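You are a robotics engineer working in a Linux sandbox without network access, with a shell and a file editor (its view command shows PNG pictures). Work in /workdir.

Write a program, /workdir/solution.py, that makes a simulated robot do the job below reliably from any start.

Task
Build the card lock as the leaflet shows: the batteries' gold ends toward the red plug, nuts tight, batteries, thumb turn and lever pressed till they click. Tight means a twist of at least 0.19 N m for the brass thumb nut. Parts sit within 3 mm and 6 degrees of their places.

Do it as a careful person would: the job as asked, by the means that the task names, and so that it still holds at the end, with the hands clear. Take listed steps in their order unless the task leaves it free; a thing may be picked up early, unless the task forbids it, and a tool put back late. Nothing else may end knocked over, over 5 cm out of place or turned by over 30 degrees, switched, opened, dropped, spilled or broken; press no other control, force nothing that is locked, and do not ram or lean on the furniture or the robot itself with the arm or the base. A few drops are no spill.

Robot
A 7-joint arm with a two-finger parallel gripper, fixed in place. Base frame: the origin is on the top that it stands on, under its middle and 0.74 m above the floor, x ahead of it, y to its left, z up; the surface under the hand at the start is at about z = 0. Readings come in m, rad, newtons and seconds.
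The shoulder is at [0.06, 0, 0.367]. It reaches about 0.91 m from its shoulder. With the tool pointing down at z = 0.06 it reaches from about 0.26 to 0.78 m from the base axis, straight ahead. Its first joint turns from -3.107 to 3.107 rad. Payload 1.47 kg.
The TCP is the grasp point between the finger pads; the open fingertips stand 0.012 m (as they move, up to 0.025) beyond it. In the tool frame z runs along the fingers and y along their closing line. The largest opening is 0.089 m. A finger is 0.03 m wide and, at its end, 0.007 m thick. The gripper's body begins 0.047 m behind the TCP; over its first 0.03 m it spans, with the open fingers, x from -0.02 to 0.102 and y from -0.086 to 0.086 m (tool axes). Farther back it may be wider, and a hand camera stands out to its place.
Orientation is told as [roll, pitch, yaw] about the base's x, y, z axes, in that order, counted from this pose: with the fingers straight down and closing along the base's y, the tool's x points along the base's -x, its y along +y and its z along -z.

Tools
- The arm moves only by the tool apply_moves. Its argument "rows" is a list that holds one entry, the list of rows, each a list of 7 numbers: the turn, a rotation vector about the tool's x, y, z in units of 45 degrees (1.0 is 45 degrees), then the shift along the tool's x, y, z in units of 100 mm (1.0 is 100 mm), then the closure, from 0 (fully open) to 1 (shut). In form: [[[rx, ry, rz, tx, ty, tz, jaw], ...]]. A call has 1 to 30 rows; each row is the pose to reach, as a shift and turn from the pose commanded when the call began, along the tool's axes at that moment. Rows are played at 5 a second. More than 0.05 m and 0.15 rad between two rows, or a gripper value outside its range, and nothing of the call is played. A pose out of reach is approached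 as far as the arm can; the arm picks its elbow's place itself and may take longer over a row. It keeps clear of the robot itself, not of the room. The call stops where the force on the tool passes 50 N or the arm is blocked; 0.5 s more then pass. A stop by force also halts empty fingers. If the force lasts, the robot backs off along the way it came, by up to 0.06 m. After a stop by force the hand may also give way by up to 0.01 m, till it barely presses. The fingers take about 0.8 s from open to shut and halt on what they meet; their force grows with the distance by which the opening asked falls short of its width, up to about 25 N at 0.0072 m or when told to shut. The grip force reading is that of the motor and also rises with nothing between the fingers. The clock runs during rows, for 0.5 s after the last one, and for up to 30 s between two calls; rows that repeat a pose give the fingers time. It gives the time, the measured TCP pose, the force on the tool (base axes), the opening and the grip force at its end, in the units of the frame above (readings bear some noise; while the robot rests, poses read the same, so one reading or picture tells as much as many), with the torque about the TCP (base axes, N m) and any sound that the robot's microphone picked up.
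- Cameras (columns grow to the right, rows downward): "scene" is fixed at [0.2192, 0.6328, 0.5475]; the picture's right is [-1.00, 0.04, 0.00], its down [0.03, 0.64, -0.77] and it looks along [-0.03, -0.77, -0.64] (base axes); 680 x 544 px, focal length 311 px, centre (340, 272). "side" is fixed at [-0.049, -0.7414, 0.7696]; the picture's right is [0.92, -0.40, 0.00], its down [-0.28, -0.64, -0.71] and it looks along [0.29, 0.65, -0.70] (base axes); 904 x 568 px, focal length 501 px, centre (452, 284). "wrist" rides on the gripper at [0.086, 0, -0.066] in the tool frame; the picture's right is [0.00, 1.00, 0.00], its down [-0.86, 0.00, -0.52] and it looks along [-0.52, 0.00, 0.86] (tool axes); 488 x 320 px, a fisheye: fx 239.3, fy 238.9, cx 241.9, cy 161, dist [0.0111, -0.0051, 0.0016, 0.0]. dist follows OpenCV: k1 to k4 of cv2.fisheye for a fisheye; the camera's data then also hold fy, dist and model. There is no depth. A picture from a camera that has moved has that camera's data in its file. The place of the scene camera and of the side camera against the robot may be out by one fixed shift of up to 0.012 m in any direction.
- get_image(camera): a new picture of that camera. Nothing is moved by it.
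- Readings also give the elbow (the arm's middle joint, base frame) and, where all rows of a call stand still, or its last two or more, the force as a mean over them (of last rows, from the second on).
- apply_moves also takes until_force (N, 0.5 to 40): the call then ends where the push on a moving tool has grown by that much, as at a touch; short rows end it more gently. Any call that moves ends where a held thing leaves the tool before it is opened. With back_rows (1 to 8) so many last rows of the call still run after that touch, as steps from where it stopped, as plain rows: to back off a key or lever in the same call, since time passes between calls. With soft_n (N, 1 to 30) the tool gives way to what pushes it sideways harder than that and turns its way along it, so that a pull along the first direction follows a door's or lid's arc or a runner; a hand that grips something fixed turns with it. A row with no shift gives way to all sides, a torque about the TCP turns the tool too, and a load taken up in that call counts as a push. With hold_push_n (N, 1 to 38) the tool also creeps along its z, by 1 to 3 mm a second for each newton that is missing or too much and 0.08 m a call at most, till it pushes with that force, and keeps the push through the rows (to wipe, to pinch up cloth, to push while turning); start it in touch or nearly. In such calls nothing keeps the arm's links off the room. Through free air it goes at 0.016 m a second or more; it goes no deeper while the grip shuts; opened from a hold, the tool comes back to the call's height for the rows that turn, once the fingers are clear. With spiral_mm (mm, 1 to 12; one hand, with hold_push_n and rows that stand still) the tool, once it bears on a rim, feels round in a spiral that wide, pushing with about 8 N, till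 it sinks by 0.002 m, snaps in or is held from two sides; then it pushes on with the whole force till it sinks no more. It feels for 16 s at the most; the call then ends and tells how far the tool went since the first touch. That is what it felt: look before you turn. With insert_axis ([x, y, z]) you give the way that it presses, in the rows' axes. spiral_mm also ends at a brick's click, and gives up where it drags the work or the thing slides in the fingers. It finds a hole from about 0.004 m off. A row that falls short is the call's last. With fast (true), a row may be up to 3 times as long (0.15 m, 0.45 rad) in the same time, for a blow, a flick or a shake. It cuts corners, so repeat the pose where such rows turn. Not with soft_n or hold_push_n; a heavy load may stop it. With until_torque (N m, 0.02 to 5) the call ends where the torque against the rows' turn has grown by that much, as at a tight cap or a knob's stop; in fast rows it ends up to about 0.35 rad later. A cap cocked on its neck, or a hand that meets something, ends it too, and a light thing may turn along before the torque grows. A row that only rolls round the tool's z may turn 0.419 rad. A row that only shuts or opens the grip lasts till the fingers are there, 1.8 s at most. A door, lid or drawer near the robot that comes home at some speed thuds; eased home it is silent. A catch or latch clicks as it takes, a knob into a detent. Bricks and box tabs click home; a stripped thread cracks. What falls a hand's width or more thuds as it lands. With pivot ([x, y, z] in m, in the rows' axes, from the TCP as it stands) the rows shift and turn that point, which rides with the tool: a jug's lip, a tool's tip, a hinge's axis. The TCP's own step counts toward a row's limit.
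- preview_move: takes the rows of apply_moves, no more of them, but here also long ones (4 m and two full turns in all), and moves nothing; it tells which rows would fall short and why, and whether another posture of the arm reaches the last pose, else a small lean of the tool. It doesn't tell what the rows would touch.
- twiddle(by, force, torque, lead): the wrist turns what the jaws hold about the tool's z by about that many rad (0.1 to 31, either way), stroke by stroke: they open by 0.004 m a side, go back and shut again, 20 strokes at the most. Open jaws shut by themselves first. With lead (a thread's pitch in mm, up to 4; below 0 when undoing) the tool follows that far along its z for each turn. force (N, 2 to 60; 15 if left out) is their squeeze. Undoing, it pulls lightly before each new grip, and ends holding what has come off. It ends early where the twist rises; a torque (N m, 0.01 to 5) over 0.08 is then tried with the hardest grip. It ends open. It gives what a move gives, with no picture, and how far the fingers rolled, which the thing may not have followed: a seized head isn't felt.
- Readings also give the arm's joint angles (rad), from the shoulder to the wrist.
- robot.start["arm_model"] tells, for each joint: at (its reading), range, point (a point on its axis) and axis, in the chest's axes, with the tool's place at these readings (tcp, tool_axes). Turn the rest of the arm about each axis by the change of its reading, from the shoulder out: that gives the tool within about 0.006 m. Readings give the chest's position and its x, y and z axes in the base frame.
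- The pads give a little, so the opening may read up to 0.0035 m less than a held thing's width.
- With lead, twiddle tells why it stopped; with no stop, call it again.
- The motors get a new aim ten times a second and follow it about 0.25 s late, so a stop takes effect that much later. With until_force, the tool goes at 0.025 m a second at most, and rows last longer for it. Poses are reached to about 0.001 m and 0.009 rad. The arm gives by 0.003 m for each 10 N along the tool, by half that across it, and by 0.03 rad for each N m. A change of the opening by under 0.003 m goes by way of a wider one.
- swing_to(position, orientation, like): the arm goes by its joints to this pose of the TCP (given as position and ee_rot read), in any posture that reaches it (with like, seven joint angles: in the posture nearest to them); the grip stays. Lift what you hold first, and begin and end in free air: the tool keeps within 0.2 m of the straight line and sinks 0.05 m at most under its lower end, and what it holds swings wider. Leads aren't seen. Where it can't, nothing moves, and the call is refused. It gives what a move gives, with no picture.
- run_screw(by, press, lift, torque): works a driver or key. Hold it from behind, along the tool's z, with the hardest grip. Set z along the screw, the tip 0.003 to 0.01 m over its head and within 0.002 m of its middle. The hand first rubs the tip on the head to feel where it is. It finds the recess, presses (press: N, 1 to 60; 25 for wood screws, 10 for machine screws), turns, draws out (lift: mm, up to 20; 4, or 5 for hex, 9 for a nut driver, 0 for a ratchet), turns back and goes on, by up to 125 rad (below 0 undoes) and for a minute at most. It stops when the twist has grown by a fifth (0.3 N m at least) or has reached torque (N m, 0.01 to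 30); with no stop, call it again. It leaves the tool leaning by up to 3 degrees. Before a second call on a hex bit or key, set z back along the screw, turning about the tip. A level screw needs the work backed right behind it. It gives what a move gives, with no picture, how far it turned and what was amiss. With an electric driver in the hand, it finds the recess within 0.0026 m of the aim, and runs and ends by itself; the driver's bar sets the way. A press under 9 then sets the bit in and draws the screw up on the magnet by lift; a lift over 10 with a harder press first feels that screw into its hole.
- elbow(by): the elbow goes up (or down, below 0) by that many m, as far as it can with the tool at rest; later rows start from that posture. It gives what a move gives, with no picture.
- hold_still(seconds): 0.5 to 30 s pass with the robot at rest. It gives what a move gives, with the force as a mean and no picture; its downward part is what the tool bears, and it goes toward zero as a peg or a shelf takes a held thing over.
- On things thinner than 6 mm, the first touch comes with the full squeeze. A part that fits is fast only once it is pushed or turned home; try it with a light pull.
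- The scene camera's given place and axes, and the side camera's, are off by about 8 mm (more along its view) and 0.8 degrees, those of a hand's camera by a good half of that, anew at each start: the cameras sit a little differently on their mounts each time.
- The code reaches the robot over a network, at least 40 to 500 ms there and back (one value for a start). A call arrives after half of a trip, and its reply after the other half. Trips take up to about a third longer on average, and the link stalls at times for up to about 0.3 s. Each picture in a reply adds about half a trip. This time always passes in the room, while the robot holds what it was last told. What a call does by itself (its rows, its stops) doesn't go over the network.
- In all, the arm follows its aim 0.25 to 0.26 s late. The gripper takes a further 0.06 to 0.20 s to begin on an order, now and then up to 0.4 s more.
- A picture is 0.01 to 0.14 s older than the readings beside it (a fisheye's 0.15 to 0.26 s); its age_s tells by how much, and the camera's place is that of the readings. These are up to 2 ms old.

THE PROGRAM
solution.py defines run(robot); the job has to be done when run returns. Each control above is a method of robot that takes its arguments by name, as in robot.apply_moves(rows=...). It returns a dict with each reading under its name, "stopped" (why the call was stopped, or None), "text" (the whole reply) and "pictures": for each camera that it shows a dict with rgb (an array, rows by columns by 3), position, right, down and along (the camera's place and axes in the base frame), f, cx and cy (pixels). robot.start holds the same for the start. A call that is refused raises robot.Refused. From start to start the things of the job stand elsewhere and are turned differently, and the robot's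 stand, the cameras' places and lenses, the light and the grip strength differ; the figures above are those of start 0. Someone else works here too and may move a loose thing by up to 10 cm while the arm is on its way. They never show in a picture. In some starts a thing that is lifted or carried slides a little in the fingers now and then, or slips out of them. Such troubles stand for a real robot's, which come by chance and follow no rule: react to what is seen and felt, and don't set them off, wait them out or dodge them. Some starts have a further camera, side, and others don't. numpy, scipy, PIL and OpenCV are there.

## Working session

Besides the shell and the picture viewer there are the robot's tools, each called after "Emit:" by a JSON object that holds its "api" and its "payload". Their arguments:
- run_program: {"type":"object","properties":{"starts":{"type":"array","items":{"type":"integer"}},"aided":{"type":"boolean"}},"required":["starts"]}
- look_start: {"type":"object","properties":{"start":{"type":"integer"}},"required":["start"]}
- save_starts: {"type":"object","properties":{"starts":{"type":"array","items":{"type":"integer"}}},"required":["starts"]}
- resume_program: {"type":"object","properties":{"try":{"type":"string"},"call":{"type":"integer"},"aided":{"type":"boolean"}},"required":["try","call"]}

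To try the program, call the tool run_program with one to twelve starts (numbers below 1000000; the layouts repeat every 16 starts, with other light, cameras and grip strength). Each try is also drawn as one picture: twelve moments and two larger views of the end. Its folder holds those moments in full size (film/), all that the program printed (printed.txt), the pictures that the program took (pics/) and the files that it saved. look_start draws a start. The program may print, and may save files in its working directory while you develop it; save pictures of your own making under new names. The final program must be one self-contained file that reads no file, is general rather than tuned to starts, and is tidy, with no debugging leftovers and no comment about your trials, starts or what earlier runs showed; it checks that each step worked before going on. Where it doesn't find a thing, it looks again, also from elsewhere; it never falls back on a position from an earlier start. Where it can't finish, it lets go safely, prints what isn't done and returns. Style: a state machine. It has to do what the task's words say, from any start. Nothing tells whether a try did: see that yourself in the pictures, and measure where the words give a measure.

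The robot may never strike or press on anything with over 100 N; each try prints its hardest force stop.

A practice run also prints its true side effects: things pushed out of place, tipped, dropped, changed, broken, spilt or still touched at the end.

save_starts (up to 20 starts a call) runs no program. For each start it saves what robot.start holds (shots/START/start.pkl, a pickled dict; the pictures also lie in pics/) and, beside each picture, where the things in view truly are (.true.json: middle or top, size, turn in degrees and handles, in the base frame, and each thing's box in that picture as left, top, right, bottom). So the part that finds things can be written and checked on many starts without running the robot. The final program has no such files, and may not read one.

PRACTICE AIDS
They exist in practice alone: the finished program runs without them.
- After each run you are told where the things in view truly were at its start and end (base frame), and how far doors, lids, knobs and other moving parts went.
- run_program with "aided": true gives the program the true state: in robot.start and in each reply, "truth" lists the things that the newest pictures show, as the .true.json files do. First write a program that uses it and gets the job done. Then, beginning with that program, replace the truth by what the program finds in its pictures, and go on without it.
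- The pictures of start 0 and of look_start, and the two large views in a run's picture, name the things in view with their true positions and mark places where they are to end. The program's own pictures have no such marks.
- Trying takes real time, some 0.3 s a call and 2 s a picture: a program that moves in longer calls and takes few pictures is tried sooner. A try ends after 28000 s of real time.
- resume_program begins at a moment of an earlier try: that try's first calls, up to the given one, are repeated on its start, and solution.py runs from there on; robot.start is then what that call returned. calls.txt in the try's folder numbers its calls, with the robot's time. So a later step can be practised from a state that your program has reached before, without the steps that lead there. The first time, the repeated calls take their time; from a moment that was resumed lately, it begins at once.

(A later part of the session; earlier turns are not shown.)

```bash
cd /workdir/dev; cat p4_arm.py
```

```text
# ---------------------------------------------------------------- driving the arm

class Setback(Exception):
    """A move or a check didn't work out."""


class OutOfReach(Setback):
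    """The arm couldn't follow a straight move from its present posture."""


class Arm:
    """The robot's controls in terms of poses. `aim` is the pose commanded, `at` the pose measured."""

    def __init__(self, robot):
        self.robot, self.jaw, self.has_clicked = robot, 0.0, False
        self.note(robot.start)
        self.aim = self.at.copy()

    def note(self, reply):
        self.at, self.q = tool_pose(reply), np.array(reply["joint angles"])
        self.width, self.force = reply["grip_width"], np.array(reply["ft_force"])
        self.stopped = reply["stopped"] or ""
        self.fell_short = any("out of reach" in name for name in reply)
        for sound in re.findall("snap|click|pop", str(reply.get("heard"))):
            self.has_clicked = sound != "pop"

    def call(self, control, **arguments):
        self.note(getattr(self.robot, control)(**arguments))
        if self.stopped or self.fell_short:
            self.aim = self.at.copy()
        if "left the tool" in self.stopped:
            raise Setback("the part slipped out of the fingers")
        if self.fell_short:
            raise OutOfReach("a pose was out of reach")

    def move(self, T, step=0.015, rest=1, **options):
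        """Goes straight to the pose; tells whether it got there without a stop."""
        way = inverse(self.aim) @ T
        turn, shift = turn_of(way), way[:3, 3]
        count = max(1, int(np.ceil(max(norm(shift) / step, norm(turn) / 0.1))))
        done = min(count, 30 - rest)
        rows = [[*(turn * k / count / (PI / 4)).tolist(), *(shift * k / count / 0.1).tolist(), self.jaw]
                for k in range(1, done + 1)]
        self.call("apply_moves", rows=[rows + rows[-1:] * rest], **options)
        if self.stopped:
            return False
        self.aim = self.aim @ pose(shift * done / count, turn * done / count)
        return done == count or self.move(T, step, rest, **options)

    def must_move(self, T, **options):
        if not self.move(T, **options):
            raise Setback(f"the hand was stopped: {self.stopped}")

    def rise(self, height, **options):
        self.must_move(shifted(self.aim, UP * height), **options)

    def push(self, T, force, step=0.0015):
        """Goes toward the pose until the push has grown to this force, and then stops leaning."""
        if self.move(T, step, until_force=force) and norm((self.aim - self.at)[:3, 3]) > 0.002:
            self.move(self.at)

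    def corrected(self, T, gain=0.8):
        """The pose to command for T, given how far the hand now lies off its aim."""
        off = inverse(self.at) @ self.aim
        return T @ pose(gain * off[:3, 3].clip(-0.003, 0.003), gain * turn_of(off).clip(-0.02, 0.02))

    def swing(self, q):
        """Goes to a posture close by; tells whether the robot agreed to."""
        T = links(q[None])[3][0]
        try:
            self.call("swing_to", position=T[:3, 3].tolist(), orientation=angles_of(T).tolist(), like=q.tolist())
        except self.robot.Refused:
            return False
        if self.stopped:
            raise Setback(f"the arm was stopped: {self.stopped}")
        self.aim = T
        return True

    def open_to(self, width):
        jaw = float(np.clip(1 - width / WIDEST, 0, 1))
        if jaw != self.jaw:
            self.jaw = jaw
            self.move(self.aim)

    def screw(self, torque):
        """Turns what is between the fingers for a while; tells whether the twist has reached the torque."""
        self.call("twiddle", by=31.0, force=15.0, torque=torque, lead=1.0)
        self.aim, self.jaw = self.at.copy(), 1 - self.width / WIDEST
        if self.width < 0.015:
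            raise Setback("the fingers lost what they were turning")
        return "torque asked for" in self.stopped

    def picture(self):
        self.call("hold_still", seconds=0.5)
        return self.robot.get_image(camera="wrist")["pictures"]["wrist"]["rgb"]
```

```bash
cd /workdir/dev; sed -n 1,330p p5_job.py
```

```text
# ---------------------------------------------------------------- the job

HOVER = 0.014
NUT_TORQUE = 0.28
MOST_SETBACKS, MOST_STATES = 10, 250  # for one step
LOW_THINGS = box(0, 0, 4000, 4000, -100, 25)  # what may lie on the table unseen
TAPS = [(radius * np.cos(angle), radius * np.sin(angle), 0) for radius, count in ((0, 1), (0.0012, 6), (0.0024, 11))
        for angle in np.arange(count) * 2 * PI / count]


class Job:
    """The state machine. Each state is a method that returns the next one; a Setback leads to `recover`."""

    def __init__(self, robot):
        self.arm, self.camera, self.scene = Arm(robot), Camera(robot.start), Scene()
        self.rng, self.todo, self.flaws = np.random.default_rng(0), list(STEPS), []
        self.unseen = self.focus = None  # the spots of the table that are still to be looked at, and where to begin
        self.views = []  # the first views of the room
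        self.before, self.datum = [], None  # postures with their views of the lock after the last step; the lock in them
        self.has_overview = False
        self.begin_step()

    def begin_step(self):
        self.shunned, self.entry = [], None  # postures that didn't work, and the one last gone to
        self.source = self.part = self.grasp = self.after_take = None  # what is fetched, and how
        self.held = self.target = self.above = None  # the part's pose in the hand, its seat and the posture over that
        self.trim = np.zeros(3)  # how far the hand's idea of the seat is out
        self.is_astray, self.stray = False, None  # whether the part has left its place, and how it was found lying
        self.clues, self.evidence, self.expected = [], [], []  # where it may be, views of the lock, its pose as put down
        self.states = self.setbacks = self.sweeps = self.hunts = self.tries = self.regrips = 0

    def run(self):
        state = self.find_lock
        while state:
            self.states += 1
            if state != self.finish and (self.states > MOST_STATES or self.setbacks > MOST_SETBACKS):
                state = self.finish
            try:
                state = state()
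            except (Setback, self.arm.robot.Refused) as setback:
                print("Setback:", setback)
                self.setbacks += 1
                self.shunned += [self.entry] * (isinstance(setback, OutOfReach) and self.entry is not None)
                state = None if state == self.finish else self.recover
        undone = self.flaws + [f"{step.kind.name} not fitted" for step in self.todo]
        print("Not done: " + ", ".join(undone) if undone else "The lock is built.")

    @property
    def step(self):
        return self.todo[0]

    # ------------------------------------------------------------ getting about and looking

    def space(self):
        balls = hand_balls(self.arm.width)
        if self.held is not None:
            balls = np.vstack([balls, part_balls(self.part.kind, inverse(self.held))])
        return Space(balls, self.scene.obstacles() + [LOW_THINGS], self.shunned)

    def travel(self, goal):
        """Goes to the posture, in pieces short enough to leave the robot no choice of way; tells whether it got there."""
        self.entry = goal
        for attempt in range(5):
            space, higher = self.space(), shifted(self.arm.aim, UP * 0.04)
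            if attempt in (2, 4) and clearance(balls_at(higher, space.balls), STAND + space.solids) > 0.01:
                self.arm.move(higher, until_force=6.0)
            way = space.route(self.arm.q, goal)
            if way is None:
                break
            pieces = [q for a, b in zip([self.arm.q] + way, way)
                      for q in np.linspace(a, b, int(abs(b - a)[:6].max() / 1.2) + 2)[1:]]
            refused = next((q for q in pieces if not self.arm.swing(q)), None)
            if refused is None:
                return True
            self.shunned.append(refused)
        self.shunned.append(goal)
        return False

    def view(self):
        return View(self.camera, self.arm.picture(), self.arm.at, self.arm.width)

    def look_at(self, point, distance, yaws=None, leans=(0.3, 0.1, 0.5, -0.1, -0.4, 0.8)):
        """A view with the point near its middle, or None if there is no such place for the hand."""
        space, best = self.space(), (np.inf, None)
        screens = [solid for solid in self.scene.covers() if solid.distance(point) > 0.015]
        ahead = carry(self.camera.mount, np.array([0, -0.13, 0.99]) * distance)
        yaws = azimuth_of(point) + PI + np.arange(-3, 5) * PI / 4 if yaws is None else yaws
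        for (rank, lean), yaw in itertools.product(enumerate(leans), yaws):
            T = flat(0, 0, 0, yaw) @ pose(turn=(0, lean, 0)) @ FINGERS_DOWN
            T = shifted(T, point - T[:3, :3] @ ahead)
            if (0.2 * rank < best[0] and clearance(balls_at(T, space.balls), space.solids) > 0.02
                    and not hidden(point[None], (T @ self.camera.mount)[:3, 3], screens, -0.008)[0]):
                q, cost = space.posture(T, self.arm.q, 0.1, 0.025)
                best = (cost + 0.2 * rank, q) if cost + 0.2 * rank < best[0] else best
        return self.view() if best[1] is not None and self.travel(best[1]) else None

    def look_further(self):
        """A view of the part of the table that is next to be looked at, or None when nothing is left."""
        self.arm.open_to(WIDEST)
        while True:
            spots = self.unseen[np.array([self.scene.on_table(spot) for spot in self.unseen], bool)]
            if not len(spots):
                return None
            point = spots[((norm(spots[:, None] - spots) < 0.15) @ np.exp(-norm(spots - self.focus) / 0.2)).argmax()]
            self.unseen = self.unseen[norm(self.unseen - point) > 0.05]
            view = self.look_at(point, 0.32)
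            if view:
                return view

    def look_at_lock(self):
        """Views of the lock from the same places as before: rows of the posture, the new view and the earlier one."""
        self.arm.open_to(WIDEST)
        rows = sorted(self.before, key=lambda row: norm(row[0] - self.arm.q))
        return [(q, self.view(), earlier) for q, earlier in rows if self.travel(q)]

    def tick_off(self, view):
        spots = self.unseen
        self.unseen = spots[~(view.shows(view.project(spots)) & ~hidden(spots, view.eye, self.scene.covers(), 0.003)
                              & (norm(spots - view.eye) < min(0.48, 1.45 * view.eye[2])))]

    def observe(self, view):
        self.scene.observe(view)
        self.tick_off(view)

    def suspect(self, point, radius):
        """Something has changed round this point, so it has to be looked at again."""
        spots = spots_in_reach()
        self.focus = point * [1, 1, 0]
        self.unseen = np.unique(np.vstack([self.unseen, spots[norm(spots - self.focus) < radius]]), axis=0)

    # ------------------------------------------------------------ states: getting to know the room

    def find_lock(self):
        arm, scene = self.arm, self.scene
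        arm.open_to(WIDEST)
        arm.rise(max(0, 0.32 - arm.aim[2, 3]), step=0.04, rest=0)
        self.views = []
        for azimuth, radius in ((-0.6, 0.3), (0.6, 0.3), (0, 0.3), (-1.3, 0.35), (1.3, 0.35), (-0.5, 0.45), (0.5, 0.45)):
            point = carry(flat(*SHOULDER[:2], 0, azimuth), (radius, 0, 0)) + self.rng.normal(0, 0.02 * bool(self.setbacks), 3)
            view = self.look_at(point, 0.42, [azimuth + PI], [0.2])
            self.views += [view] * (view is not None)
            if len(self.views) > 1:
                self.camera.table_tone = table_tone(self.views)
                for view in self.views:
                    scene.map_table(view)
                    scene.find_base(view)
                if scene.base:
                    scene.find_leaflet(self.views)
                    return self.calibrate
        raise Setback("the lock base wasn't found")

    def calibrate(self):
        """Looks at the base from several sides, and fits its pose and the camera's place on the hand together."""
        scene, near, given = self.scene, [], self.camera.mount
        for x, yaw in ((0.1, 0), (0.1, PI / 2), (0.1, PI), (-0.1, PI), (-0.1, PI / 2), (-0.1, 0)):
            yaws = yaw_of(scene.facing) + yaw + np.array([0, 0.4, -0.4])
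            view = self.look_at(carry(scene.facing, (x, 0, 0.047)), 0.19, yaws, [0, 0.2, -0.2])
            near += [view] * (view is not None)
        self.views += near
        fit = fit_base_and_mount(scene.base.T, near, self.views)
        if fit.match < 0.78:
            scene.base, self.camera.mount = None, given
            raise Setback("the lock base doesn't match its pictures")
        scene.base.T, scene.table = fit.T, scene.table[:0]
        scene.find_leaflet(self.views)
        self.unseen, self.focus = spots_in_reach(), fit.T[:3, 3]
        for view in self.views:
            scene.map_table(view)
        for view in self.views:
            self.observe(view)
        return self.record

    def record(self):
        """Takes the first views of the lock against which each step is checked."""
        scene = self.scene
        yaws = yaw_of(scene.facing) + np.array([-2, -1.57, -1.14, 1.14, 1.57, 2])
        for x, leans in ((-0.09, [0.4, 0.2]), (0.0, [-0.1, 0.8, 0.1]), (0.09, [0.4, 0.2]))[len(self.before):]:
            view = self.look_at(carry(scene.facing, (x, 0, 0.05)), 0.24, yaws, leans)
            self.before += [(self.arm.q, view)] * (view is not None)
        if len(self.before) < 2:
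            raise Setback("the lock can't be viewed")
        self.datum = refine(BASE.looks, scene.base.T, [view for _, view in self.before], ON_SEAT, (3, 2, 1.5, 1.5)).T
        return self.survey

    def survey(self):
        """Looks closely at what is in doubt, and where it hasn't looked yet, until the parts needed are known."""
        scene = self.scene
        needed = [source_kind(step) for step in self.todo[:1 if self.has_overview else None]]
        missing = [kind for kind in needed if sum(thing.is_sure for thing in scene.of_kind(kind)) < needed.count(kind)]
        if not missing:
            self.has_overview, self.sweeps = True, 0
            return self.choose
        doubtful = [thing for kind in missing for thing in scene.of_kind(kind) if not thing.is_sure and thing.visits < 2]
        if doubtful:
            doubtful[0].visits, doubtful[0].grade = doubtful[0].visits + 1, min(doubtful[0].grade, 2.0)
            self.arm.open_to(WIDEST)
            view = self.look_at(doubtful[0].T[:3, 3] + 0.01 * UP, 0.27 - 0.04 * doubtful[0].visits)
        else:
            view = self.look_further()
        if view:
            self.observe(view)
        return self.survey if view or doubtful else self.start_afresh

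    def start_afresh(self):
        """The table has been looked over in vain: forgets what may be mistaken, and looks once more."""
        if self.has_overview:
            self.sweeps += 1
            self.scene.things = [thing for thing in self.scene.things if thing.is_sure and (thing.kind.radius > 0.05 or self.sweeps != 2)]
            self.suspect(self.focus, 2.0)
        self.has_overview = True
        return self.survey if self.sweeps < 3 else self.begin_hunt

    # ------------------------------------------------------------ states: fetching a part

    def part_at(self, thing):
        if thing is self.stray:
            return thing
        if thing.kind is BLOCK:
            return Thing(SPINDLE, thing.T @ flat(0, 0, 0.004))
        lifted = any(solid.distance(thing.T[:3, 3]) < 0 for tray in self.scene.of_kind(TRAY) for solid in tray.hull()[:1])
        return Thing(thing.kind, flat(*thing.T[:2, 3], 0.004 * lifted, yaw_of(thing.T)))

    def seat_for(self, hold, width):
        """The cheapest of the step's seats for a part held like this: its cost, its pose and the posture above it."""
        step, solids, best = self.step, self.scene.obstacles(), (np.inf, None, None)
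        for seat in seats_of(step, self.scene.base.T):
            T = seat @ hold
            lowest = shifted(T, UP * (0.011 if step.kind is BATTERY else step.rest))
            q, cost = way_in(lowest, shifted(T, UP * (step.rise + HOVER)), width + 0.006, solids, self.shunned,
                             None if self.held is None else self.arm.q)
            best = (cost, seat, q) if cost < best[0] else best
        return best

    def way_to(self, thing, grasp, near=None):
        T = self.part_at(thing).T @ grasp.hold
        solids = self.scene.obstacles(thing) + placed(BLOCK.hull[:1], thing.T) * (thing.kind is BLOCK)
        return way_in(T, backed_off(T), grasp.opening, solids, self.shunned, near)

    def exact_plans(self, thing):
        """The grasps with which the thing can be both taken and fitted."""
        for grasp in exact_grasps(self.step.kind) * bool(tilt_of(thing.T) < 0.01):
            if self.way_to(thing, grasp)[0] is not None:
                seat_cost, seat, above = self.seat_for(grasp.hold, grasp.width)
                if seat is not None:
                    entry, cost = self.way_to(thing, grasp, above)
                    yield Plan(grasp.cost + cost + seat_cost - thing.trust, thing, grasp, entry)

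    def rough_plans(self, thing):
        """The grasps with which the thing can at least be taken."""
        part, others = self.part_at(thing), self.scene.obstacles(thing)
        for grasp in pinches(part, others, self.rng):
            if clearance(balls_at(part.T @ grasp.hold, finger_balls(grasp.width)), others) > 0.0005:
                entry, cost = self.way_to(thing, grasp)
                if entry is not None:
                    yield Plan(grasp.cost + cost, thing, grasp, entry)

    def choose(self):
        """Picks the part and the grasp for the next step, and goes there."""
        scene = self.scene
        things = [self.stray] if self.stray else [thing for thing in scene.of_kind(source_kind(self.step)) if thing.is_sure]
        for plans_for, self.after_take in ((self.exact_plans, self.bring), (self.rough_plans, self.set_down)):
            plans = [plan for thing in things for plan in itertools.islice(plans_for(thing), 60) if plan.entry is not None]
            if plans:
                _, self.source, self.grasp, entry = min(plans, key=lambda plan: plan.cost)
                self.arm.open_to(self.grasp.opening)
                if not self.travel(entry):
                    raise Setback(f"no way to the {self.step.kind.name}")
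                return self.approach
        for thing in scene.things:
            if any(norm((thing.T - other.T)[:2, 3]) < 0.15 for other in things):
                thing.grade = thing.visits = 0
        raise Setback(f"no grasp for the {self.step.kind.name}")

    def measure_source(self):
        """Looks at the part to be taken once more; tells whether it still lies about where the grasp was planned."""
        kind, planned, grade = self.source.kind, self.part_at(self.source).T, self.source.grade
        self.source.grade = 0
        self.observe(self.view())
        self.source.grade = self.source.grade or grade
        for thing in self.scene.of_kind(kind):
            if is_near(kind, thing.T, planned):
                self.source, thing.T = thing, nearest_twin(kind, thing.T, planned)
                return True
        self.suspect(planned[:3, 3], 0.13)
        return False

    def approach(self):
        """Measures the part from close by, twice on the way down, and follows it if it has moved a little."""
        arm = self.arm
        for distance in (0.025, 0.004):
            if self.source is not self.stray and not self.measure_source():
                arm.must_move(backed_off(self.part_at(self.source).T @ self.grasp.hold), rest=0)
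                return self.survey
            self.part = self.part_at(self.source)
            T = self.part.T @ self.grasp.hold
            if distance > 0.01:
                arm.must_move(backed_off(T, distance + 0.02), rest=0)
                arm.must_move(backed_off(T, distance), step=0.01, until_force=6.0)
        self.reach(T)
        return self.take

    def reach(self, T):
        """The last of the way to a grasp."""
        self.arm.must_move(self.arm.corrected(backed_off(T, 0.004)), step=0.004, until_force=6.0)
        self.arm.move(self.arm.corrected(T), step=0.002, until_force=4.0)

    def grip(self, slack=0.003):
        arm, part = self.arm, self.part
        held, arm.has_clicked = inverse(arm.at) @ part.T, False
        arm.open_to(0)
        if arm.width < 0.003 or not -0.0015 - slack < arm.width - self.grasp.width < slack:
            raise Setback(f"the fingers closed to {arm.width / MM:.0f} mm on the {part.kind.name}")
        self.held = centred(part.kind, held, self.grasp)

    def take(self):
        arm = self.arm
        self.grip(0.003 if self.after_take == self.bring else 0.004 + 0.25 * self.grasp.width)
        self.scene.things = [thing for thing in self.scene.things if thing is not self.source or thing.kind is BLOCK]
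        self.focus, self.is_astray, self.stray = self.part.T[:3, 3], True, None
        self.tries = self.hunts = 0
        arm.must_move(shifted(backed_off(arm.aim, 0.016), UP * 0.004), step=0.005, rest=0)
        arm.must_move(backed_off(arm.aim, BACK_OFF - 0.02))
        return self.after_take

    def free_places(self):
        """Poses for the held part on open table in easy reach, the near ones first."""
        kind, scene, spots = self.part.kind, self.scene, spots_in_reach()
        reach = norm((spots - SHOULDER)[:, :2])
```

```bash
cd /workdir/dev; sed -n 330,610p p5_job.py
```

```text
        reach = norm((spots - SHOULDER)[:, :2])
        spots = spots[(reach > 0.27) & (reach < 0.6)]
        unknown = norm(spots[:, None] - self.unseen).min(1, initial=1) < 0.03
        outline, solids = part_balls(kind, np.eye(4)), scene.obstacles() + STAND
        for spot in spots[np.argsort(norm(spots - self.arm.at[:3, 3]) + 0.1 * self.rng.random(len(spots)) + unknown)]:
            for yaw in self.rng.permutation(8) * PI / 4:
                T = flat(*spot[:2], 0, yaw) @ self.grasp.landing
                if scene.on_table(spot, kind.radius + 0.07) and clearance(balls_at(T, outline), solids) > 0.045:
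                    yield T

    def set_down(self):
        """Puts the part on a free place, as upright as it can, where it can be taken properly."""
        arm, solids, ways = self.arm, self.scene.obstacles(), []
        for place in itertools.islice(self.free_places(), 400):
            T = place @ self.grasp.hold
            entry, cost = way_in(T, shifted(T, UP * 0.045), self.grasp.opening, solids, self.shunned, arm.q)
            ways += [(cost, entry, T)] * (entry is not None)
            if len(ways) > 20:
                break
        _, entry, T = min(ways, key=lambda way: way[0], default=(0, None, None))
        if entry is None or not self.travel(entry):
            raise Setback(f"no way to put the {self.part.kind.name} down")
        if arm.move(shifted(T, UP * 0.005), 0.005, until_force=4.0):
            arm.push(arm.corrected(shifted(T, -UP * 0.001)), 3.0)
        self.expected = [self.part.kind.settled(arm.at @ self.held)]
        self.focus = carry(self.expected[0], self.part.kind.middle)
        self.let_go(self.grasp.opening)
        self.suspect(self.focus, 0.2)
        self.clues, self.evidence = [self.focus], []
        return self.hunt

    def let_go(self, width):
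        self.arm.open_to(max(self.arm.width, width))
        self.held = None
        self.arm.call("hold_still", seconds=1.0)
        self.arm.must_move(backed_off(self.arm.aim, 0.01), step=0.005, rest=0)
        self.arm.must_move(backed_off(self.arm.aim, 0.04))

    # ------------------------------------------------------------ states: fitting a part

    def bring(self):
        _, self.target, self.above = self.seat_for(inverse(self.held), self.grasp.width)
        if self.above is None:
            raise Setback(f"the {self.step.kind.name} can't be fitted as it is held")
        return self.align if self.travel(self.above) else self.bring

    def align(self):
        """Measures how the part lies in the fingers; small differences are left to the sense of touch."""
        kind, view = self.part.kind, self.view()
        if self.arm.width < self.grasp.width - 0.005:
            raise Setback(f"the {kind.name} is no longer in the fingers")
        is_large = kind in (HOLDER, COVER)
        slack = (0.002 * is_large, 0.0003, 0.003, 0, 0.04 * is_large, 0.1 * (kind is CAM))
        fit = refine(placed(kind.looks, self.held), view.tool, [view], slack, (8, 6, 4, 3, 2, 1.5))
        change = np.r_[(inverse(view.tool) @ fit.T)[:3, 3], turn_of(inverse(view.tool) @ fit.T)]
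        change *= (abs(change) > np.maximum(3 * fit.spread, (0.0012, 1, 0.001, 1, 0.05, 0.01))) * (fit.match > 0.5)
        self.held = pose(change[:3], change[3:]) @ self.held
        return self.lower

    def height_left(self):
        return (self.arm.at @ self.held)[2, 3] - self.target[2, 3] - self.step.rest

    def lower(self):
        arm, T = self.arm, self.target @ inverse(self.held)
        for above in (0.006, 0.002):
            if not arm.move(arm.corrected(shifted(T, UP * (self.step.rise + above))), 0.003, until_force=5.0):
                break
        return self.insert

    def insert(self):
        """Pushes the part lightly onto its seat; if it stands on a rim, taps round for the hole."""
        arm, step = self.arm, self.step
        for count, tap in enumerate(TAPS):
            T = shifted(self.target @ inverse(self.held), np.array(tap) * (1 + 0.4 * self.tries) + self.trim)
            if count:
                height = UP * (self.height_left() + step.rest + 0.002)
                arm.rise(0.002, rest=0)
                arm.move(arm.corrected(shifted(T, height)), 0.002, until_force=4.0)
            arm.push(arm.corrected(shifted(T, UP * (step.rest - 0.003))), 4.5)
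            if self.height_left() < 0.0035:
                return self.tighten if step.fastening == "thread" else self.centre if step.leeway else self.release
        self.tries += 1
        arm.must_move(shifted(self.target @ inverse(self.held), UP * (step.rise + HOVER)), step=0.005)
        if self.tries > 1:
            raise Setback(f"the {step.kind.name} doesn't go on")
        return self.align

    def centre(self):
        """Holds a part that has play just clear of its seat, and brings it to the middle by the arm's readings."""
        arm, pin = self.arm, pin_of(self.step)
        wanted = shifted(self.target, self.trim + UP * (self.height_left() + 0.001))
        T = wanted @ inverse(self.held)
        for tolerance in np.arange(0.0002, 0.001, 0.00003):
            arm.must_move(T)
            miss = carry(wanted, pin) - carry(arm.at @ self.held, pin)
            if norm(miss[:2]) < tolerance or norm(arm.force[:2]) > 5:
                break
            T = shifted(T, 0.6 * miss * (1, 1, 0))
        return self.release

    def tighten(self):
        """Screws the nut down in bouts; each begins with the fingertips well clear of the cover."""
        arm = self.arm
        for _ in range(5):
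            if arm.screw(NUT_TORQUE):
                return self.release
            arm.rise(self.target[2, 3] + 0.0075 + fingertip(self.grasp.width) - arm.aim[2, 3], step=0.002)
        self.let_go(self.grasp.opening)
        raise Setback("the nut doesn't get tight")

    def release(self):
        arm = self.arm
        if self.step.fastening == "push":
            arm.push(shifted(arm.aim, -UP * 0.012), 18.0, 0.001)
        self.part.T = shifted(arm.at @ self.held, -UP * self.height_left()) if self.step.leeway else self.target
        self.let_go(self.grasp.width + 0.008)
        return self.press if self.step.fastening == "press" else self.verify

    def press(self):
        """Presses the part home with the shut fingertips."""
        arm, kind = self.arm, self.step.kind
        T = self.target @ flat(0, 0, kind.height + fingertip(0), yaw_of(self.grasp.hold @ FINGERS_DOWN)) @ FINGERS_DOWN
        arm.open_to(0)
        for _ in range(2):
            if not arm.has_clicked:
                arm.must_move(shifted(T, UP * 0.025))
                arm.push(arm.corrected(shifted(T, -UP * 0.012)), 3.0)
                arm.push(shifted(arm.aim, -UP * 0.018), 30.0, 0.001)
        arm.must_move(shifted(T, UP * 0.045))
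        return self.verify

    def measure_seat(self, rows):
        """How surely the views show the part on its seat, and how far off it lies there."""
        step, scene = self.step, self.scene
        seat, is_cover = self.datum @ step.seat, step.kind is COVER
        fit = refine(step.kind.looks[:2] if is_cover else step.kind.looks, seat, [view for _, view, _ in rows],
                     np.add(ON_SEAT, (0, 0, 0.001 * (not is_cover), 0, 0, 0)), (4, 3, 2, 1.5, 1.5),
                     placed(BASE.looks[4:], self.datum) * bool(step.seat[2, 3] < 0.07))
        evidence = [Evidence(step.kind, view, scene, earlier) for _, view, earlier in rows]
        guess = Locator(step.kind, seat[:3, 3], evidence, scene.hulls(), self.rng).weigh(fit.T, fit)
        return guess.certainty, carry(fit.T, pin_of(step)) - carry(seat, pin_of(step))

    def verify(self):
        """Looks at the lock: the part has to be on its seat, centred if it has play, and to have clicked if it should."""
        step, rows = self.step, self.look_at_lock()
        if len(rows) < 2:
            raise Setback("the lock can't be viewed")
        certainty, miss = self.measure_seat(rows)
        if certainty < (0.6 if step.kind is BATTERY else 0.4) or abs(miss).max() > 0.0035:
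            raise Setback(f"the {step.kind.name} isn't on its seat")
        flaw = ("off centre" if step.leeway and norm(miss[:2]) > step.leeway + 0.00004 * self.regrips else
                "not clicked" if step.fastening in ("press", "push") and not self.arm.has_clicked else None)
        if flaw and self.regrips < (7 if step.leeway else 3):
            if step.leeway:
                self.adjust_trim(miss)
            return self.regrip
        self.flaws += [f"{step.kind.name} {flaw}"] * bool(flaw)
        self.before = [(q, view) for q, view, _ in rows]
        self.scene.fitted.append(Thing(step.kind, self.target))
        self.todo.pop(0)
        self.begin_step()
        return self.survey if self.todo else self.finish

    def adjust_trim(self, miss):
        """Learns from a part that lies off its seat; less so along the closing line, where each grip centres it anew."""
        pin, across = pin_of(self.step), (self.target @ self.grasp.hold)[:3, 1]
        change = (carry(self.part.T, pin) - carry(self.target, pin) - miss).clip(-0.003, 0.003) * (1, 1, 0) - self.trim
        self.trim += 0.9 * change - 0.45 * (change @ across) * across

    def regrip(self):
        """Takes hold of the part again where it lies on its seat."""
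        self.regrips += 1
        self.arm.open_to(self.grasp.width + 0.008)
        if not self.travel(self.above):
            raise Setback(f"no way to the {self.step.kind.name}")
        if self.step.fastening == "press":
            return self.press
        T = self.part.T @ self.grasp.hold
        self.arm.must_move(self.arm.corrected(backed_off(T, 0.025)), step=0.008, until_force=6.0)
        self.reach(T)
        self.grip()
        return self.insert

    # ------------------------------------------------------------ states: finding a part that is lost

    def note_clues(self, evidence):
        """Keeps the patches in a view that could be the part."""
        size = self.step.kind.shell.areas.sum() / 4
        for area, middle, _ in sorted(evidence.clues(), key=lambda clue: abs(np.log(clue[0] / size))):
            if (0.1 < area / size < 5 and self.scene.on_table(middle, 0.005)
                    and all(norm((middle - clue)[:2]) > 0.025 for clue in self.clues)):
                self.clues.append(middle)

    def begin_hunt(self):
        """Looks for what has changed on and round the lock."""
        self.is_astray, self.stray, self.clues, self.expected = True, None, [], []
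        self.evidence = [Evidence(self.step.kind, view, self.scene, earlier) for _, view, earlier in self.look_at_lock()]
        for evidence in self.evidence:
            self.note_clues(evidence)
        if self.above is not None and not self.clues:
            self.clues.append(carry(self.target, self.step.kind.middle))
        return self.hunt

    def hunt(self):
        """Follows up the clues, and looks for more: first where the part was lost, then on the whole table."""
        if self.clues:
            return self.inspect
        view = self.look_further()
        if view:
            self.tick_off(view)
            self.note_clues(Evidence(self.step.kind, view, self.scene))
            return self.hunt
        self.hunts += 1
        if self.hunts > 1:
            self.scene.things = [thing for thing in self.scene.things if thing.trust >= SURE and thing.kind is not self.step.kind]
        self.suspect(self.focus, 2.0)
        return self.begin_hunt if self.hunts < 3 else self.finish

    def inspect(self):
        """Looks at a clue closely from three sides, and makes out whether it is the part and how that lies."""
        scene, kind, point = self.scene, self.step.kind, self.clues.pop(0)
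        self.arm.open_to(WIDEST)
        views = (self.look_at(point, distance + 0.5 * kind.radius, azimuth_of(point) + yaw + np.array([0, 0.5, -0.5]),
                              [0.1, 0.3, -0.15, 0.55, 0.9])
                 for distance in (0.175, 0.24, 0.32) for yaw in (1.05, PI, -1.05, 0, -2.1, 2.1))
        evidence = [Evidence(kind, view, scene) for view in itertools.islice(filter(None, views), 3)]
        evidence += self.evidence * bool(scene.base.hull()[0].distance(point) < 0.05)
        if len(evidence) < 2:
            return self.hunt
        seats = [shifted(self.target, UP * height) for height in {0, self.step.rest}] if self.above is not None else []
        guess = Locator(kind, point, evidence, scene.hulls(), self.rng).best(seats, self.expected)
        self.expected = []
        if guess.certainty < 0.52:
            return self.hunt
        T = flat(*guess.T[:3, 3], yaw_of(guess.T)) if tilt_of(guess.T) < 0.07 else guess.T
        if seats and tilt_of(T) < 0.01 and is_near(kind, T, self.target) and T[2, 3] < self.target[2, 3] + self.step.rise + 0.003:
            self.part.T = flat(*T[:3, 3], yaw_of(self.target))
            return self.regrip
        if tilt_of(T) < 0.01 and T[2, 3] < 0.002 and kind is not SPINDLE:
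            self.is_astray, found = False, Thing(kind, flat(*T[:2, 3], 0, yaw_of(T)), 3.0, SURE + 0.2)
            found.area = kind.shell.areas.sum() / 4
            scene.things = [thing for thing in scene.things if not overlap(thing, found)] + [found]
        else:
            self.stray = Thing(kind, T)
        return self.choose

    # ------------------------------------------------------------ states: setbacks and the end

    def is_holding(self):
        return self.held is not None and self.arm.jaw == 1 and abs(self.arm.width / self.grasp.width - 1) < 0.4

    def recover(self):
        """Gets clear. A part that is still held is put down; one that was lost is looked for."""
        arm, self.shunned = self.arm, self.shunned[-8:]
        if self.datum is None:
            return self.find_lock if self.unseen is None else self.record
        if self.is_holding():
            return self.set_down
        place = arm.at[:3, 3] if self.held is None else (arm.at[:3, 3] + self.focus) / 2
        self.suspect(place, 0.15 + norm(place - arm.at[:3, 3]))
        self.held, self.focus = None, arm.at[:3, 3] * (1, 1, 0)
        if self.source in self.scene.things:
            self.source.grade = self.source.visits = 0
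        arm.open_to(max(arm.width + 0.006, self.grasp.opening if self.grasp else 0))
        if arm.at[2, 3] < 0.16:
            arm.move(backed_off(arm.aim, 0.05), step=0.008, until_force=10.0)
        return self.begin_hunt if self.is_astray else self.survey

    def finish(self):
        """Lets go of what is held, on the table, and lifts the hand clear."""
        if self.is_holding():
            self.set_down()
        self.arm.open_to(self.arm.width + 0.006)
        self.arm.move(backed_off(self.arm.aim, 0.04), until_force=10.0)


def run(robot):
    Job(robot).run()
```

```bash
cd /workdir/dev; cat p3_plan.py
```

```text
# ---------------------------------------------------------------- choosing a grasp

BACK_OFF = 0.06
TABLE_TOP = box(0, 0, 4000, 4000, -100, 0)
# hold is the tool's pose in the part's frame; landing is the part's pose over the origin if it is put down on the table.
Grasp = namedtuple("Grasp", "hold width opening cost landing")
Plan = namedtuple("Plan", "cost thing grasp entry")  # entry is the posture from which the hand goes in


def exact_grasps(kind):
    """The upright grasps, with which a part can be fitted."""
    return sorted((Grasp(flat(grip.x * MM, grip.y * MM, grip.tips * MM + fingertip(grip.width * MM), grip.yaw + flip) @ FINGERS_DOWN,
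                         grip.width * MM, (grip.width + 2 * grip.gap) * MM, grip.cost, np.eye(4))
                   for grip in kind.grips for flip in (0, PI)), key=lambda grasp: grasp.cost)


def pinch(kind, T, recipe):
    """A grasp with one pad on the point of the part's shell that the recipe names; None if it wouldn't hold."""
    pick, (flip, skew, roll, lean, aside, depth, gap) = norm(kind.shell.points - recipe[:3]).argmin(), recipe[3:]
    down, gap = -T[2, :3], max(gap, 0.002)
    y = unit(carry(pose(turn=skew * down), kind.shell.normals[pick]) + roll * down) * np.sign(flip)
    if abs(y @ down) > 0.6 or abs(lean) > 1.2:
        return None
    x = unit(np.cross(y, down))
    frame = pose(kind.shell.points[pick])
    frame[:3, :3] = np.c_[x, y, np.cross(x, y)] @ about(1, lean)
    frame = frame @ flat(aside, 0, depth)
    lowest = carry(T @ frame, CUBE * (0.016, gap + 0.007, 0))[:, 2].min()
    frame = frame @ flat(0, 0, min(0, (lowest - 1.6 * MM) / -(T @ frame)[2, 2]))

    points = carry(inverse(frame), kind.shell.points)
    inset = np.minimum(0.016 - abs(points[:, 0]), -points[:, 2])
    between = np.flatnonzero((inset > -0.5 * MM - kind.radius / 25) & (points[:, 2] > -0.04))
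    if not len(between):
        return None
    between = between[points[between, 1].argsort()]
    between = min(np.split(between, np.flatnonzero(np.diff(points[between, 1]) > 0.012) + 1), key=lambda run: abs(points[run, 1]).min())
    low, high = points[between[[0, -1]], 1]
    contacts = [between[(abs(points[between, 1] - side) < 0.3 * MM) & (inset[between] > 0)] for side in (low, high)]
    if not all(map(len, contacts)):
        return None
    first, last = (np.array([end(points[contact][:, ::2], 0) for contact in contacts]) for end in (np.min, np.max))
    width, bite = high - low, min(inset[contact].mean() for contact in contacts)
    slant = norm((first.max(0) - last.min(0)).clip(0)) / (width + 1e-9)
    if bite < 1.5 * MM or slant > 0.5 or not 0.005 < width < WIDEST - 2 * gap:
        return None

    frame = frame @ flat(0, (low + high) / 2)
    hold, reach = frame @ flat(0, 0, -fingertip(width)), width / 2 + gap + 0.007
    if (carry(T @ frame, CUBE * (0.016, reach, 0))[:, 2].min() < 1.5 * MM
            or clearance(balls_at(hold, hand_balls(width + 2 * gap)), kind.hull) < 0.002):
        return None
    lever = norm(carry(inverse(frame), kind.middle)[::2] - (first.max(0) + last.min(0)) / 2)
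    cost, landing = best_landing(kind, hold, width + 2 * gap, width)
    cost += 0.003 / bite + 30 * lever + 3 * slant + 1.5 * abs(skew) + 0.5 * abs(roll) + 0.4 * tilt_of(T @ hold @ FINGERS_DOWN) + 0.001 / gap
    return Grasp(hold, width, width + 2 * gap, cost, landing) if np.isfinite(cost) else None


def best_landing(kind, hold, opening, width):
    """How to put down a part held like this so that it ends as upright as can be: the cost and the part's pose.
    The hand leans only so far, so the part may have to topple or to fall the last of the way."""
    wanted = kind.rests @ hold[:3, :3]
    leans = np.minimum(np.arccos(wanted[:, 2:].clip(-1, 1)), np.radians((68, 65, 62, 58, 50, 42, 33)))[..., None]
    own = (unit(wanted * (1, 1, 0))[:, None] * np.sin(leans) + UP * np.cos(leans)).reshape(-1, 3)
    downs = own @ hold[:3, :3].T
    ends = kind.falls_to(downs + np.reshape((0, 0.1, 0.18, 0.26), (4, 1, 1)) * unit((downs - kind.falls_to(downs)).round(3)))
    upset = np.arccos((-ends @ np.array(kind.rolls)[:, :3, 2].T).max(-1).clip(-1, 1))
    balls = np.vstack([finger_balls(width), finger_balls(opening), BODY_BALLS + (0, 0, 0, 0.007)])
    corners = kind.shell.points[::3] - kind.middle
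    heights = (downs @ corners.T).max(1)
    hover = ((own @ (balls[:, :3] - carry(inverse(hold), kind.middle)).T + balls[:, 3]).max(1) + 2 * MM - heights).clip(0)
    fall = heights - (ends[0] @ corners.T).max(1)
    costs = 3 * upset[0] + 2.5 * np.maximum(upset, upset[0]).mean(0) + 3 * norm(ends[0] - downs) + 150 * (hover + fall) + 0.5 * (1 - own[:, 2])
    best = np.where(hover > 0.009, np.inf, costs).argmin()
    return costs[best] if hover[best] <= 0.009 else np.inf, shifted(kind.standing(downs[best]), UP * hover[best])


def pinches(part, solids, rng):
    """Grasps that are good enough to bring a part to a better place and to right it, the best first.
    They are drawn at random, and those that are cheap and have room are varied further, for longer where it is tight."""
    shell, count, found = part.kind.shell, 5000, []
    odds = shell.areas * (abs(shell.normals @ part.T[2, :3]) < 0.55)
    recipes = np.c_[rng.choice(shell.points, count, p=odds / odds.sum()),
                    rng.uniform((-1, -0.7, -0.4, -1.15, -0.014, 0.002, 0.002), (1, 0.7, 0.4, 1.15, 0.014, 0.016, 0.007), (count, 7))]
    recipes[:, 4:7] *= rng.choice((0.1, 0.4, 1, 1), (count, 3))
    for generation in range(30):
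        for recipe in recipes:
            grasp = pinch(part.kind, part.T, recipe)
            if grasp:
                way = np.array([backed_off(part.T @ grasp.hold, back) for back in (0, 0.009, 0.024)])
                lack = max(0, 0.001 - min(room_at(way, grasp.opening, solids)))
                found.append((grasp.cost + lack / (0.5 * MM), lack, grasp, recipe))
        found.sort(key=lambda row: row[0])
        if not found or generation > 6 and found[0][1] < 0.2 * MM:
            break
        recipes = np.repeat([row[3] for row in found[:round(20 + 150 * 0.6 ** generation)]], 10, 0)
        spreads = rng.choice((0.1, 0.3, 1), (len(recipes), 1)) * (rng.random(recipes.shape) < 0.6)
        recipes += spreads * rng.normal(size=recipes.shape) * (0.003, 0.003, 0.003, 0, 0.15, 0.1, 0.2, 0.004, 0.003, 0.001)
    return [grasp for _, lack, grasp, _ in found if lack < 0.001]


def part_balls(kind, hold):
    """A held part as balls, in the tool's frame."""
    rows = []
    for solid in placed(kind.hull, inverse(hold)):
        size = max(solid.half.min(), 0.004)
        ticks = [np.linspace(-1, 1, int(np.ceil(half / size - 1.01)) + 1) * max(half - size, 0) for half in solid.half]
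        rows += [(*centre, size * 1.15) for centre in carry(solid.T, list(itertools.product(*ticks)))]
    return np.array(rows)


def backed_off(T, distance=BACK_OFF):
    return T @ flat(0, 0, -distance)


def room_at(poses, width, solids):
    """How much more room than they need there is for the hand by the robot, for the fingers, and for the hand's body."""
    balls = balls_at(poses, hand_balls(width))
    return (clearance(balls, STAND).min() - 0.002, clearance(balls[..., :-len(BODY_BALLS), :], solids).min() - 0.0005,
            clearance(balls[..., -len(BODY_BALLS):, :], solids + [TABLE_TOP]).min() - 0.004)


def way_in(T, entry, width, solids, shunned, near=None):
    """The posture at `entry` from which a straight move reaches T, and its cost; None if that way isn't clear."""
    stack = np.array([shifted(T, (entry[:3, 3] - T[:3, 3]) * share) for share in (0, 0.15, 0.4, 0.7, 1)])
    room = np.array(room_at(stack, width, solids))
    if room.min() < 0:
        return None, np.inf
    space, tried = Space(hand_balls(width), solids + [TABLE_TOP], shunned), []
    while len(tried) < 4:
        q, cost = space.posture(T, near, 0.15, unlike=tried)
        if q is None:
            break
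        first, _ = space.posture(entry, q, margin=0.006)
        if first is not None and abs(first - q)[[1, 3, 4, 5]].max() < 0.8:
            return first, cost + ((0.012, 0.0035, 0.016) - room).clip(0) @ (100, 200, 30)
        tried.append(q)
    return None, np.inf


def source_kind(step):
    return BLOCK if step.kind is SPINDLE else step.kind


def pin_of(step):
    """The point of a part that has to be centred, in its own frame."""
    return (TAIL_PIN - step.seat[:3, 3]) * bool(step.leeway)


def seats_of(step, lock):
    return [lock @ step.seat @ flat(0, 0, 0, 2 * PI * k / step.kind.repeats) for k in range(step.kind.repeats)]


def nearest_twin(kind, T, near):
    """Of the poses that look just like T, the one closest to `near`."""
    period = 2 * PI / kind.repeats
    return T @ flat(0, 0, 0, wrap(yaw_of(T) - yaw_of(near), period) - (yaw_of(T) - yaw_of(near)))


def is_near(kind, T, near):
    """Whether a grasp planned for one pose will do for the other."""
    turn = wrap(yaw_of(nearest_twin(kind, T, near)) - yaw_of(near))
    return norm((T - near)[:2, 3]) < 0.005 and (kind.is_round or abs(turn) < 0.3)


def centred(kind, held, grasp):
    """A part's pose in the hand once the pads have pushed it to their middle and, if it has flats, squared it."""
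    meant = inverse(grasp.hold)
    out = held.copy() if kind is CAM else pose(held[:3, 3], turn_of(meant))
    out[1, 3] = meant[1, 3]
    return out


def azimuth_of(point):
    return np.arctan2(point[1] - SHOULDER[1], point[0] - SHOULDER[0])


def spots_in_reach():
    """A grid of the places on the table where a part could be fetched."""
    spots = level_grid(SHOULDER, 0.005, 0.025, 32).reshape(-1, 3)
    return spots[(norm(spots - SHOULDER) < 0.88) & (spots[:, 0] > -0.35) & (STAND[1].distance(spots) > 0.005)]
```

```bash
cd /workdir/dev; cat p0_head.py; cat t96.py; echo ------; cat t97.py; echo -----; cat t98.py; echo ----; cat sh.sh; cat ld.py; cat sn.py
```

```text
"""Builds the card lock: a state machine that finds, fetches, fits and checks each part in the leaflet's order."""
import itertools
import re
from collections import namedtuple
from functools import cached_property

import cv2
import numpy as np
from scipy import ndimage
from scipy.sparse.csgraph import dijkstra
from scipy.spatial import ConvexHull
from scipy.spatial.transform import Rotation

MM = 1e-3
PI = np.pi
UP = np.array([0.0, 0.0, 1.0])


# ---------------------------------------------------------------- poses (4 x 4 matrices)

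def pose(shift=(0, 0, 0), turn=(0, 0, 0)):
    """The pose with this origin and this rotation vector."""
    T = np.eye(4)
    T[:3, :3] = cv2.Rodrigues(np.array(turn, float))[0]
    T[:3, 3] = shift
    return T


def flat(x, y, z=0.0, yaw=0.0):
    return pose((x, y, z), (0, 0, yaw))


def inverse(T):
    out = np.eye(4)
    out[:3, :3] = T[:3, :3].T
    out[:3, 3] = -T[:3, :3].T @ T[:3, 3]
    return out


def carry(T, points):
    """The points as moved by a pose, or by each of a stack of poses."""
    return np.asarray(points) @ np.swapaxes(T[..., :3, :3], -1, -2) + (T[:3, 3] if T.ndim == 2 else T[..., None, :3, 3])


def turned_about(point, turn):
    return pose(point, turn) @ pose(-np.array(point))


def turn_between(a, b):
    """The shortest turn from one direction to another."""
    axis = np.cross(a, b) + (1e-12, 0, 0)
    return axis / norm(axis) * np.arctan2(norm(axis), np.dot(a, b))


def shifted(T, by):
    out = T.copy()
    out[:3, 3] += by
    return out


def turn_of(T):
    return Rotation.from_matrix(T[:3, :3]).as_rotvec()


def yaw_of(T):
    return np.arctan2(T[1, 0], T[0, 0])


def tilt_of(T):
    return np.arccos(np.clip(T[..., 2, 2], -1, 1))


def wrap(angle, period=2 * PI):
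    return (angle + period / 2) % period - period / 2


def norm(vectors):
    return np.linalg.norm(vectors, axis=-1)


def unit(vectors):
    return vectors / (norm(vectors)[..., None] + 1e-12)


FINGERS_DOWN = np.diag([-1.0, 1.0, -1.0, 1.0])


def tool_pose(reading):
    T = np.eye(4)
    T[:3, :3] = Rotation.from_euler("xyz", reading["ee_rot"]).as_matrix()
    T[:3, 3] = reading["position"]
    return T @ FINGERS_DOWN


def angles_of(T):
    return Rotation.from_matrix((T @ FINGERS_DOWN)[:3, :3]).as_euler("xyz")
import pickle,glob,sys,os
out=[]
for d in sorted(glob.glob('/workdir/runs/0[23][0-9]_start*')):
    if not os.path.exists(d+'/calls.pkl') or int(d.split('/')[-1][:3])<int(sys.argv[1]): continue
    f=open(d+'/calls.pkl','rb'); n=-1; last=None
    while True:
        try: c=pickle.load(f)
        except Exception: break
        if c[0]=='state': continue
        if isinstance(c[2],dict):
            n+=1
            if 'joint angles' in c[2] and c[0]!='get_image':
                r=c[2]; msg=[v for k,v in r.items() if 'out of reach' in k]
                out.append((d.split('/')[-1],n,c[0],c[3] and c[3][0],r['joint angles'],r['grip_width'],msg[0] if msg else '',c[1].get('like'),last and last['joint angles'],r['time']-(last['time'] if last else 0))); last=r
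        else: out.append((d.split('/')[-1],n,c[0],c[3] and c[3][0],None,last['grip_width'],'REFUSED '+str(c[2]),c[1].get('like'),last['joint angles'],0))
pickle.dump(out,open('/workdir/dev/moves.pkl','wb')); print(len(out))
------
exec(open('/workdir/dev/tw.py').read())
M=pickle.load(open('/workdir/dev/moves.pkl','rb'))
def near(q,w,k=2):
    q=np.array([q]); H=hand_balls(w); b=np.concatenate([balls_at(links(q)[3],H),arm_balls(q)],1)[0]
    d=np.array([s.distance(b[:,:3])-b[:,3] for s in STAND]+[norm(b[:,:3]-(SHOULDER+0.05*about(2,q[:,0])[0,:,1]))-b[:,3]-0.06]); rows=[]
    for s in d.min(1).argsort()[:k]:
        i=d[s].argmin(); rows.append(f'S{s}:{d[s,i]*1e3:.0f}@{(H[i]*1e3).round().astype(int).tolist() if i<len(H) else "arm%d"%(i-len(H))}')
    return d.min(),' '.join(rows)
if __name__=='__main__':
  for run,n,call,st,q,w,msg,like,q0,dt in M:
    if "robot's body" in msg: T=links(np.array([q]))[3][0]; print(run,n,st,np.round(q,2),round(w*1e3),(T[:3,3]*1e3).round(),near(q,w)[1])
  ok=sorted([(near(q,w),run,n,st,call,np.round(q,2)) for run,n,call,st,q,w,msg,like,q0,dt in M if q is not None and not msg and norm(links(np.array([q]))[3][0][:2,3]-SHOULDER[:2])<0.2],key=lambda r:r[0][0])
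  seen=set()
  for (g,s),run,n,st,call,q in ok:
    if (run,n//12) not in seen and len(seen)<22: seen.add((run,n//12)); print('OK',run,n,st,call,q,s)
-----
__name__='x'; exec(open('/workdir/dev/t97.py').read())
def jac(q):
    q=np.array(q); T=links(np.vstack([q,q+1e-4*np.eye(7)]))[3]
    J=np.array([np.r_[(t[:3,3]-T[0][:3,3]),0.3*turn_of(t@inverse(T[0]))] for t in T[1:]])/1e-4
    return np.linalg.svd(J)[1][-1]
R=[m for m in M if m[6].startswith('REFUSED')]; S=[m for m in M if m[2]=='swing_to' and m[4] is not None]
print(len(R),len(S),set(m[6][:60] for m in R))
dev=np.array([abs(np.array(m[4])-m[7]).max() for m in S]); print('dev',np.percentile(dev,[50,90,99,99.8,100]))
seen=set()
for run,n,call,st,q,w,msg,like,q0,dt in R:
    key=(run,n//15)
    if key in seen: continue
    seen.add(key)
    print(run[:3],run[9:],n,st[:5],np.round(q0,1),np.round(like,1),'|',near(q0,w,1)[1],'|',near(like,w,1)[1],f'sv{jac(q0)*100:.1f},{jac(like)*100:.1f}')
sv=np.array([jac(m[7]) for m in S[::3]]); print('ok sv',np.percentile(sv,[0.2,1,5,20,50])*100)
----
# compact log: sh.sh RUN [from-pattern]
sed -n "/${2:-.}/,\$p" /workdir/runs/$1/log.txt | grep -v "^    #.*d\[\|^    #[0-9]* t[0-9]* z[0-9.]* F\[[^]]*\] w[0-9.]* *$" | sed 's/ r[0-9]*$//; s/array//; s/the force on the tool changed by.*/TOUCH/; s/  */ /g' | awk '/^#/{printf "%s %s|",$1,$2; next} {print ""; print}' | cut -c1-${3:-260}
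import pickle,glob
def calls(run):
    f=open(glob.glob(f'/workdir/runs/{run}*/calls.pkl')[0] if not run.startswith('/') else run+'/calls.pkl','rb'); out=[]
    while True:
        try: out.append(pickle.load(f))
        except Exception: return out
def light(run,limit=10**9):
    """calls without pictures (little memory); index = call number"""
    f=open(glob.glob(f'/workdir/runs/{run}*/calls.pkl')[0],'rb'); out=[]
    while len(out)<limit:
        try: c=pickle.load(f)
        except Exception: break
        if c[0]!='state' and isinstance(c[2],dict): c[2]['pictures']=bool(c[2].get('pictures')); out.append(c)
    return out
"""load the current solution modules + a snapshot"""
import pickle,glob,sys,time
src=''.join(open(f'/workdir/dev/{f}.py').read() for f in 'p0_head p1_shapes p1_parts p3_kin p2_view p2_fit p2_find p2_scene p2_stray p3_plan p4_arm p5_job'.split())
exec(src)
np.set_printoptions(precision=2,suppress=True,linewidth=200)
from ld import *
from vw import grid,save,gain
_G={k:v for k,v in globals().items() if isinstance(v,Kind) or (isinstance(v,type) and v.__module__==Job.__module__)}
_G.update({f'step{i}':s for i,s in enumerate(STEPS)})
class _U(pickle.Unpickler):
    def persistent_load(s,k): return _G[k]
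def snap(run,n,name):
    d,mount,tone,aim,jaw=_U(open(f'/workdir/runs/{run}/snap/{n}_{name}.pkl','rb')).load()
    C=[c for c in calls(run) if c[0]!='state' and isinstance(c[2],dict)]
    class R: start=C[0][2]
    job=Job(R); job.__dict__.update(d); job.camera.mount,job.camera.table_tone=mount,tone
    job.arm.note([c for c in C[:n+1] if 'position' in c[2]][-1][2]); job.arm.aim,job.arm.jaw=aim,jaw
    return job
def vec(T): return np.r_[T[:3,3],turn_of(T)]*1e3
```

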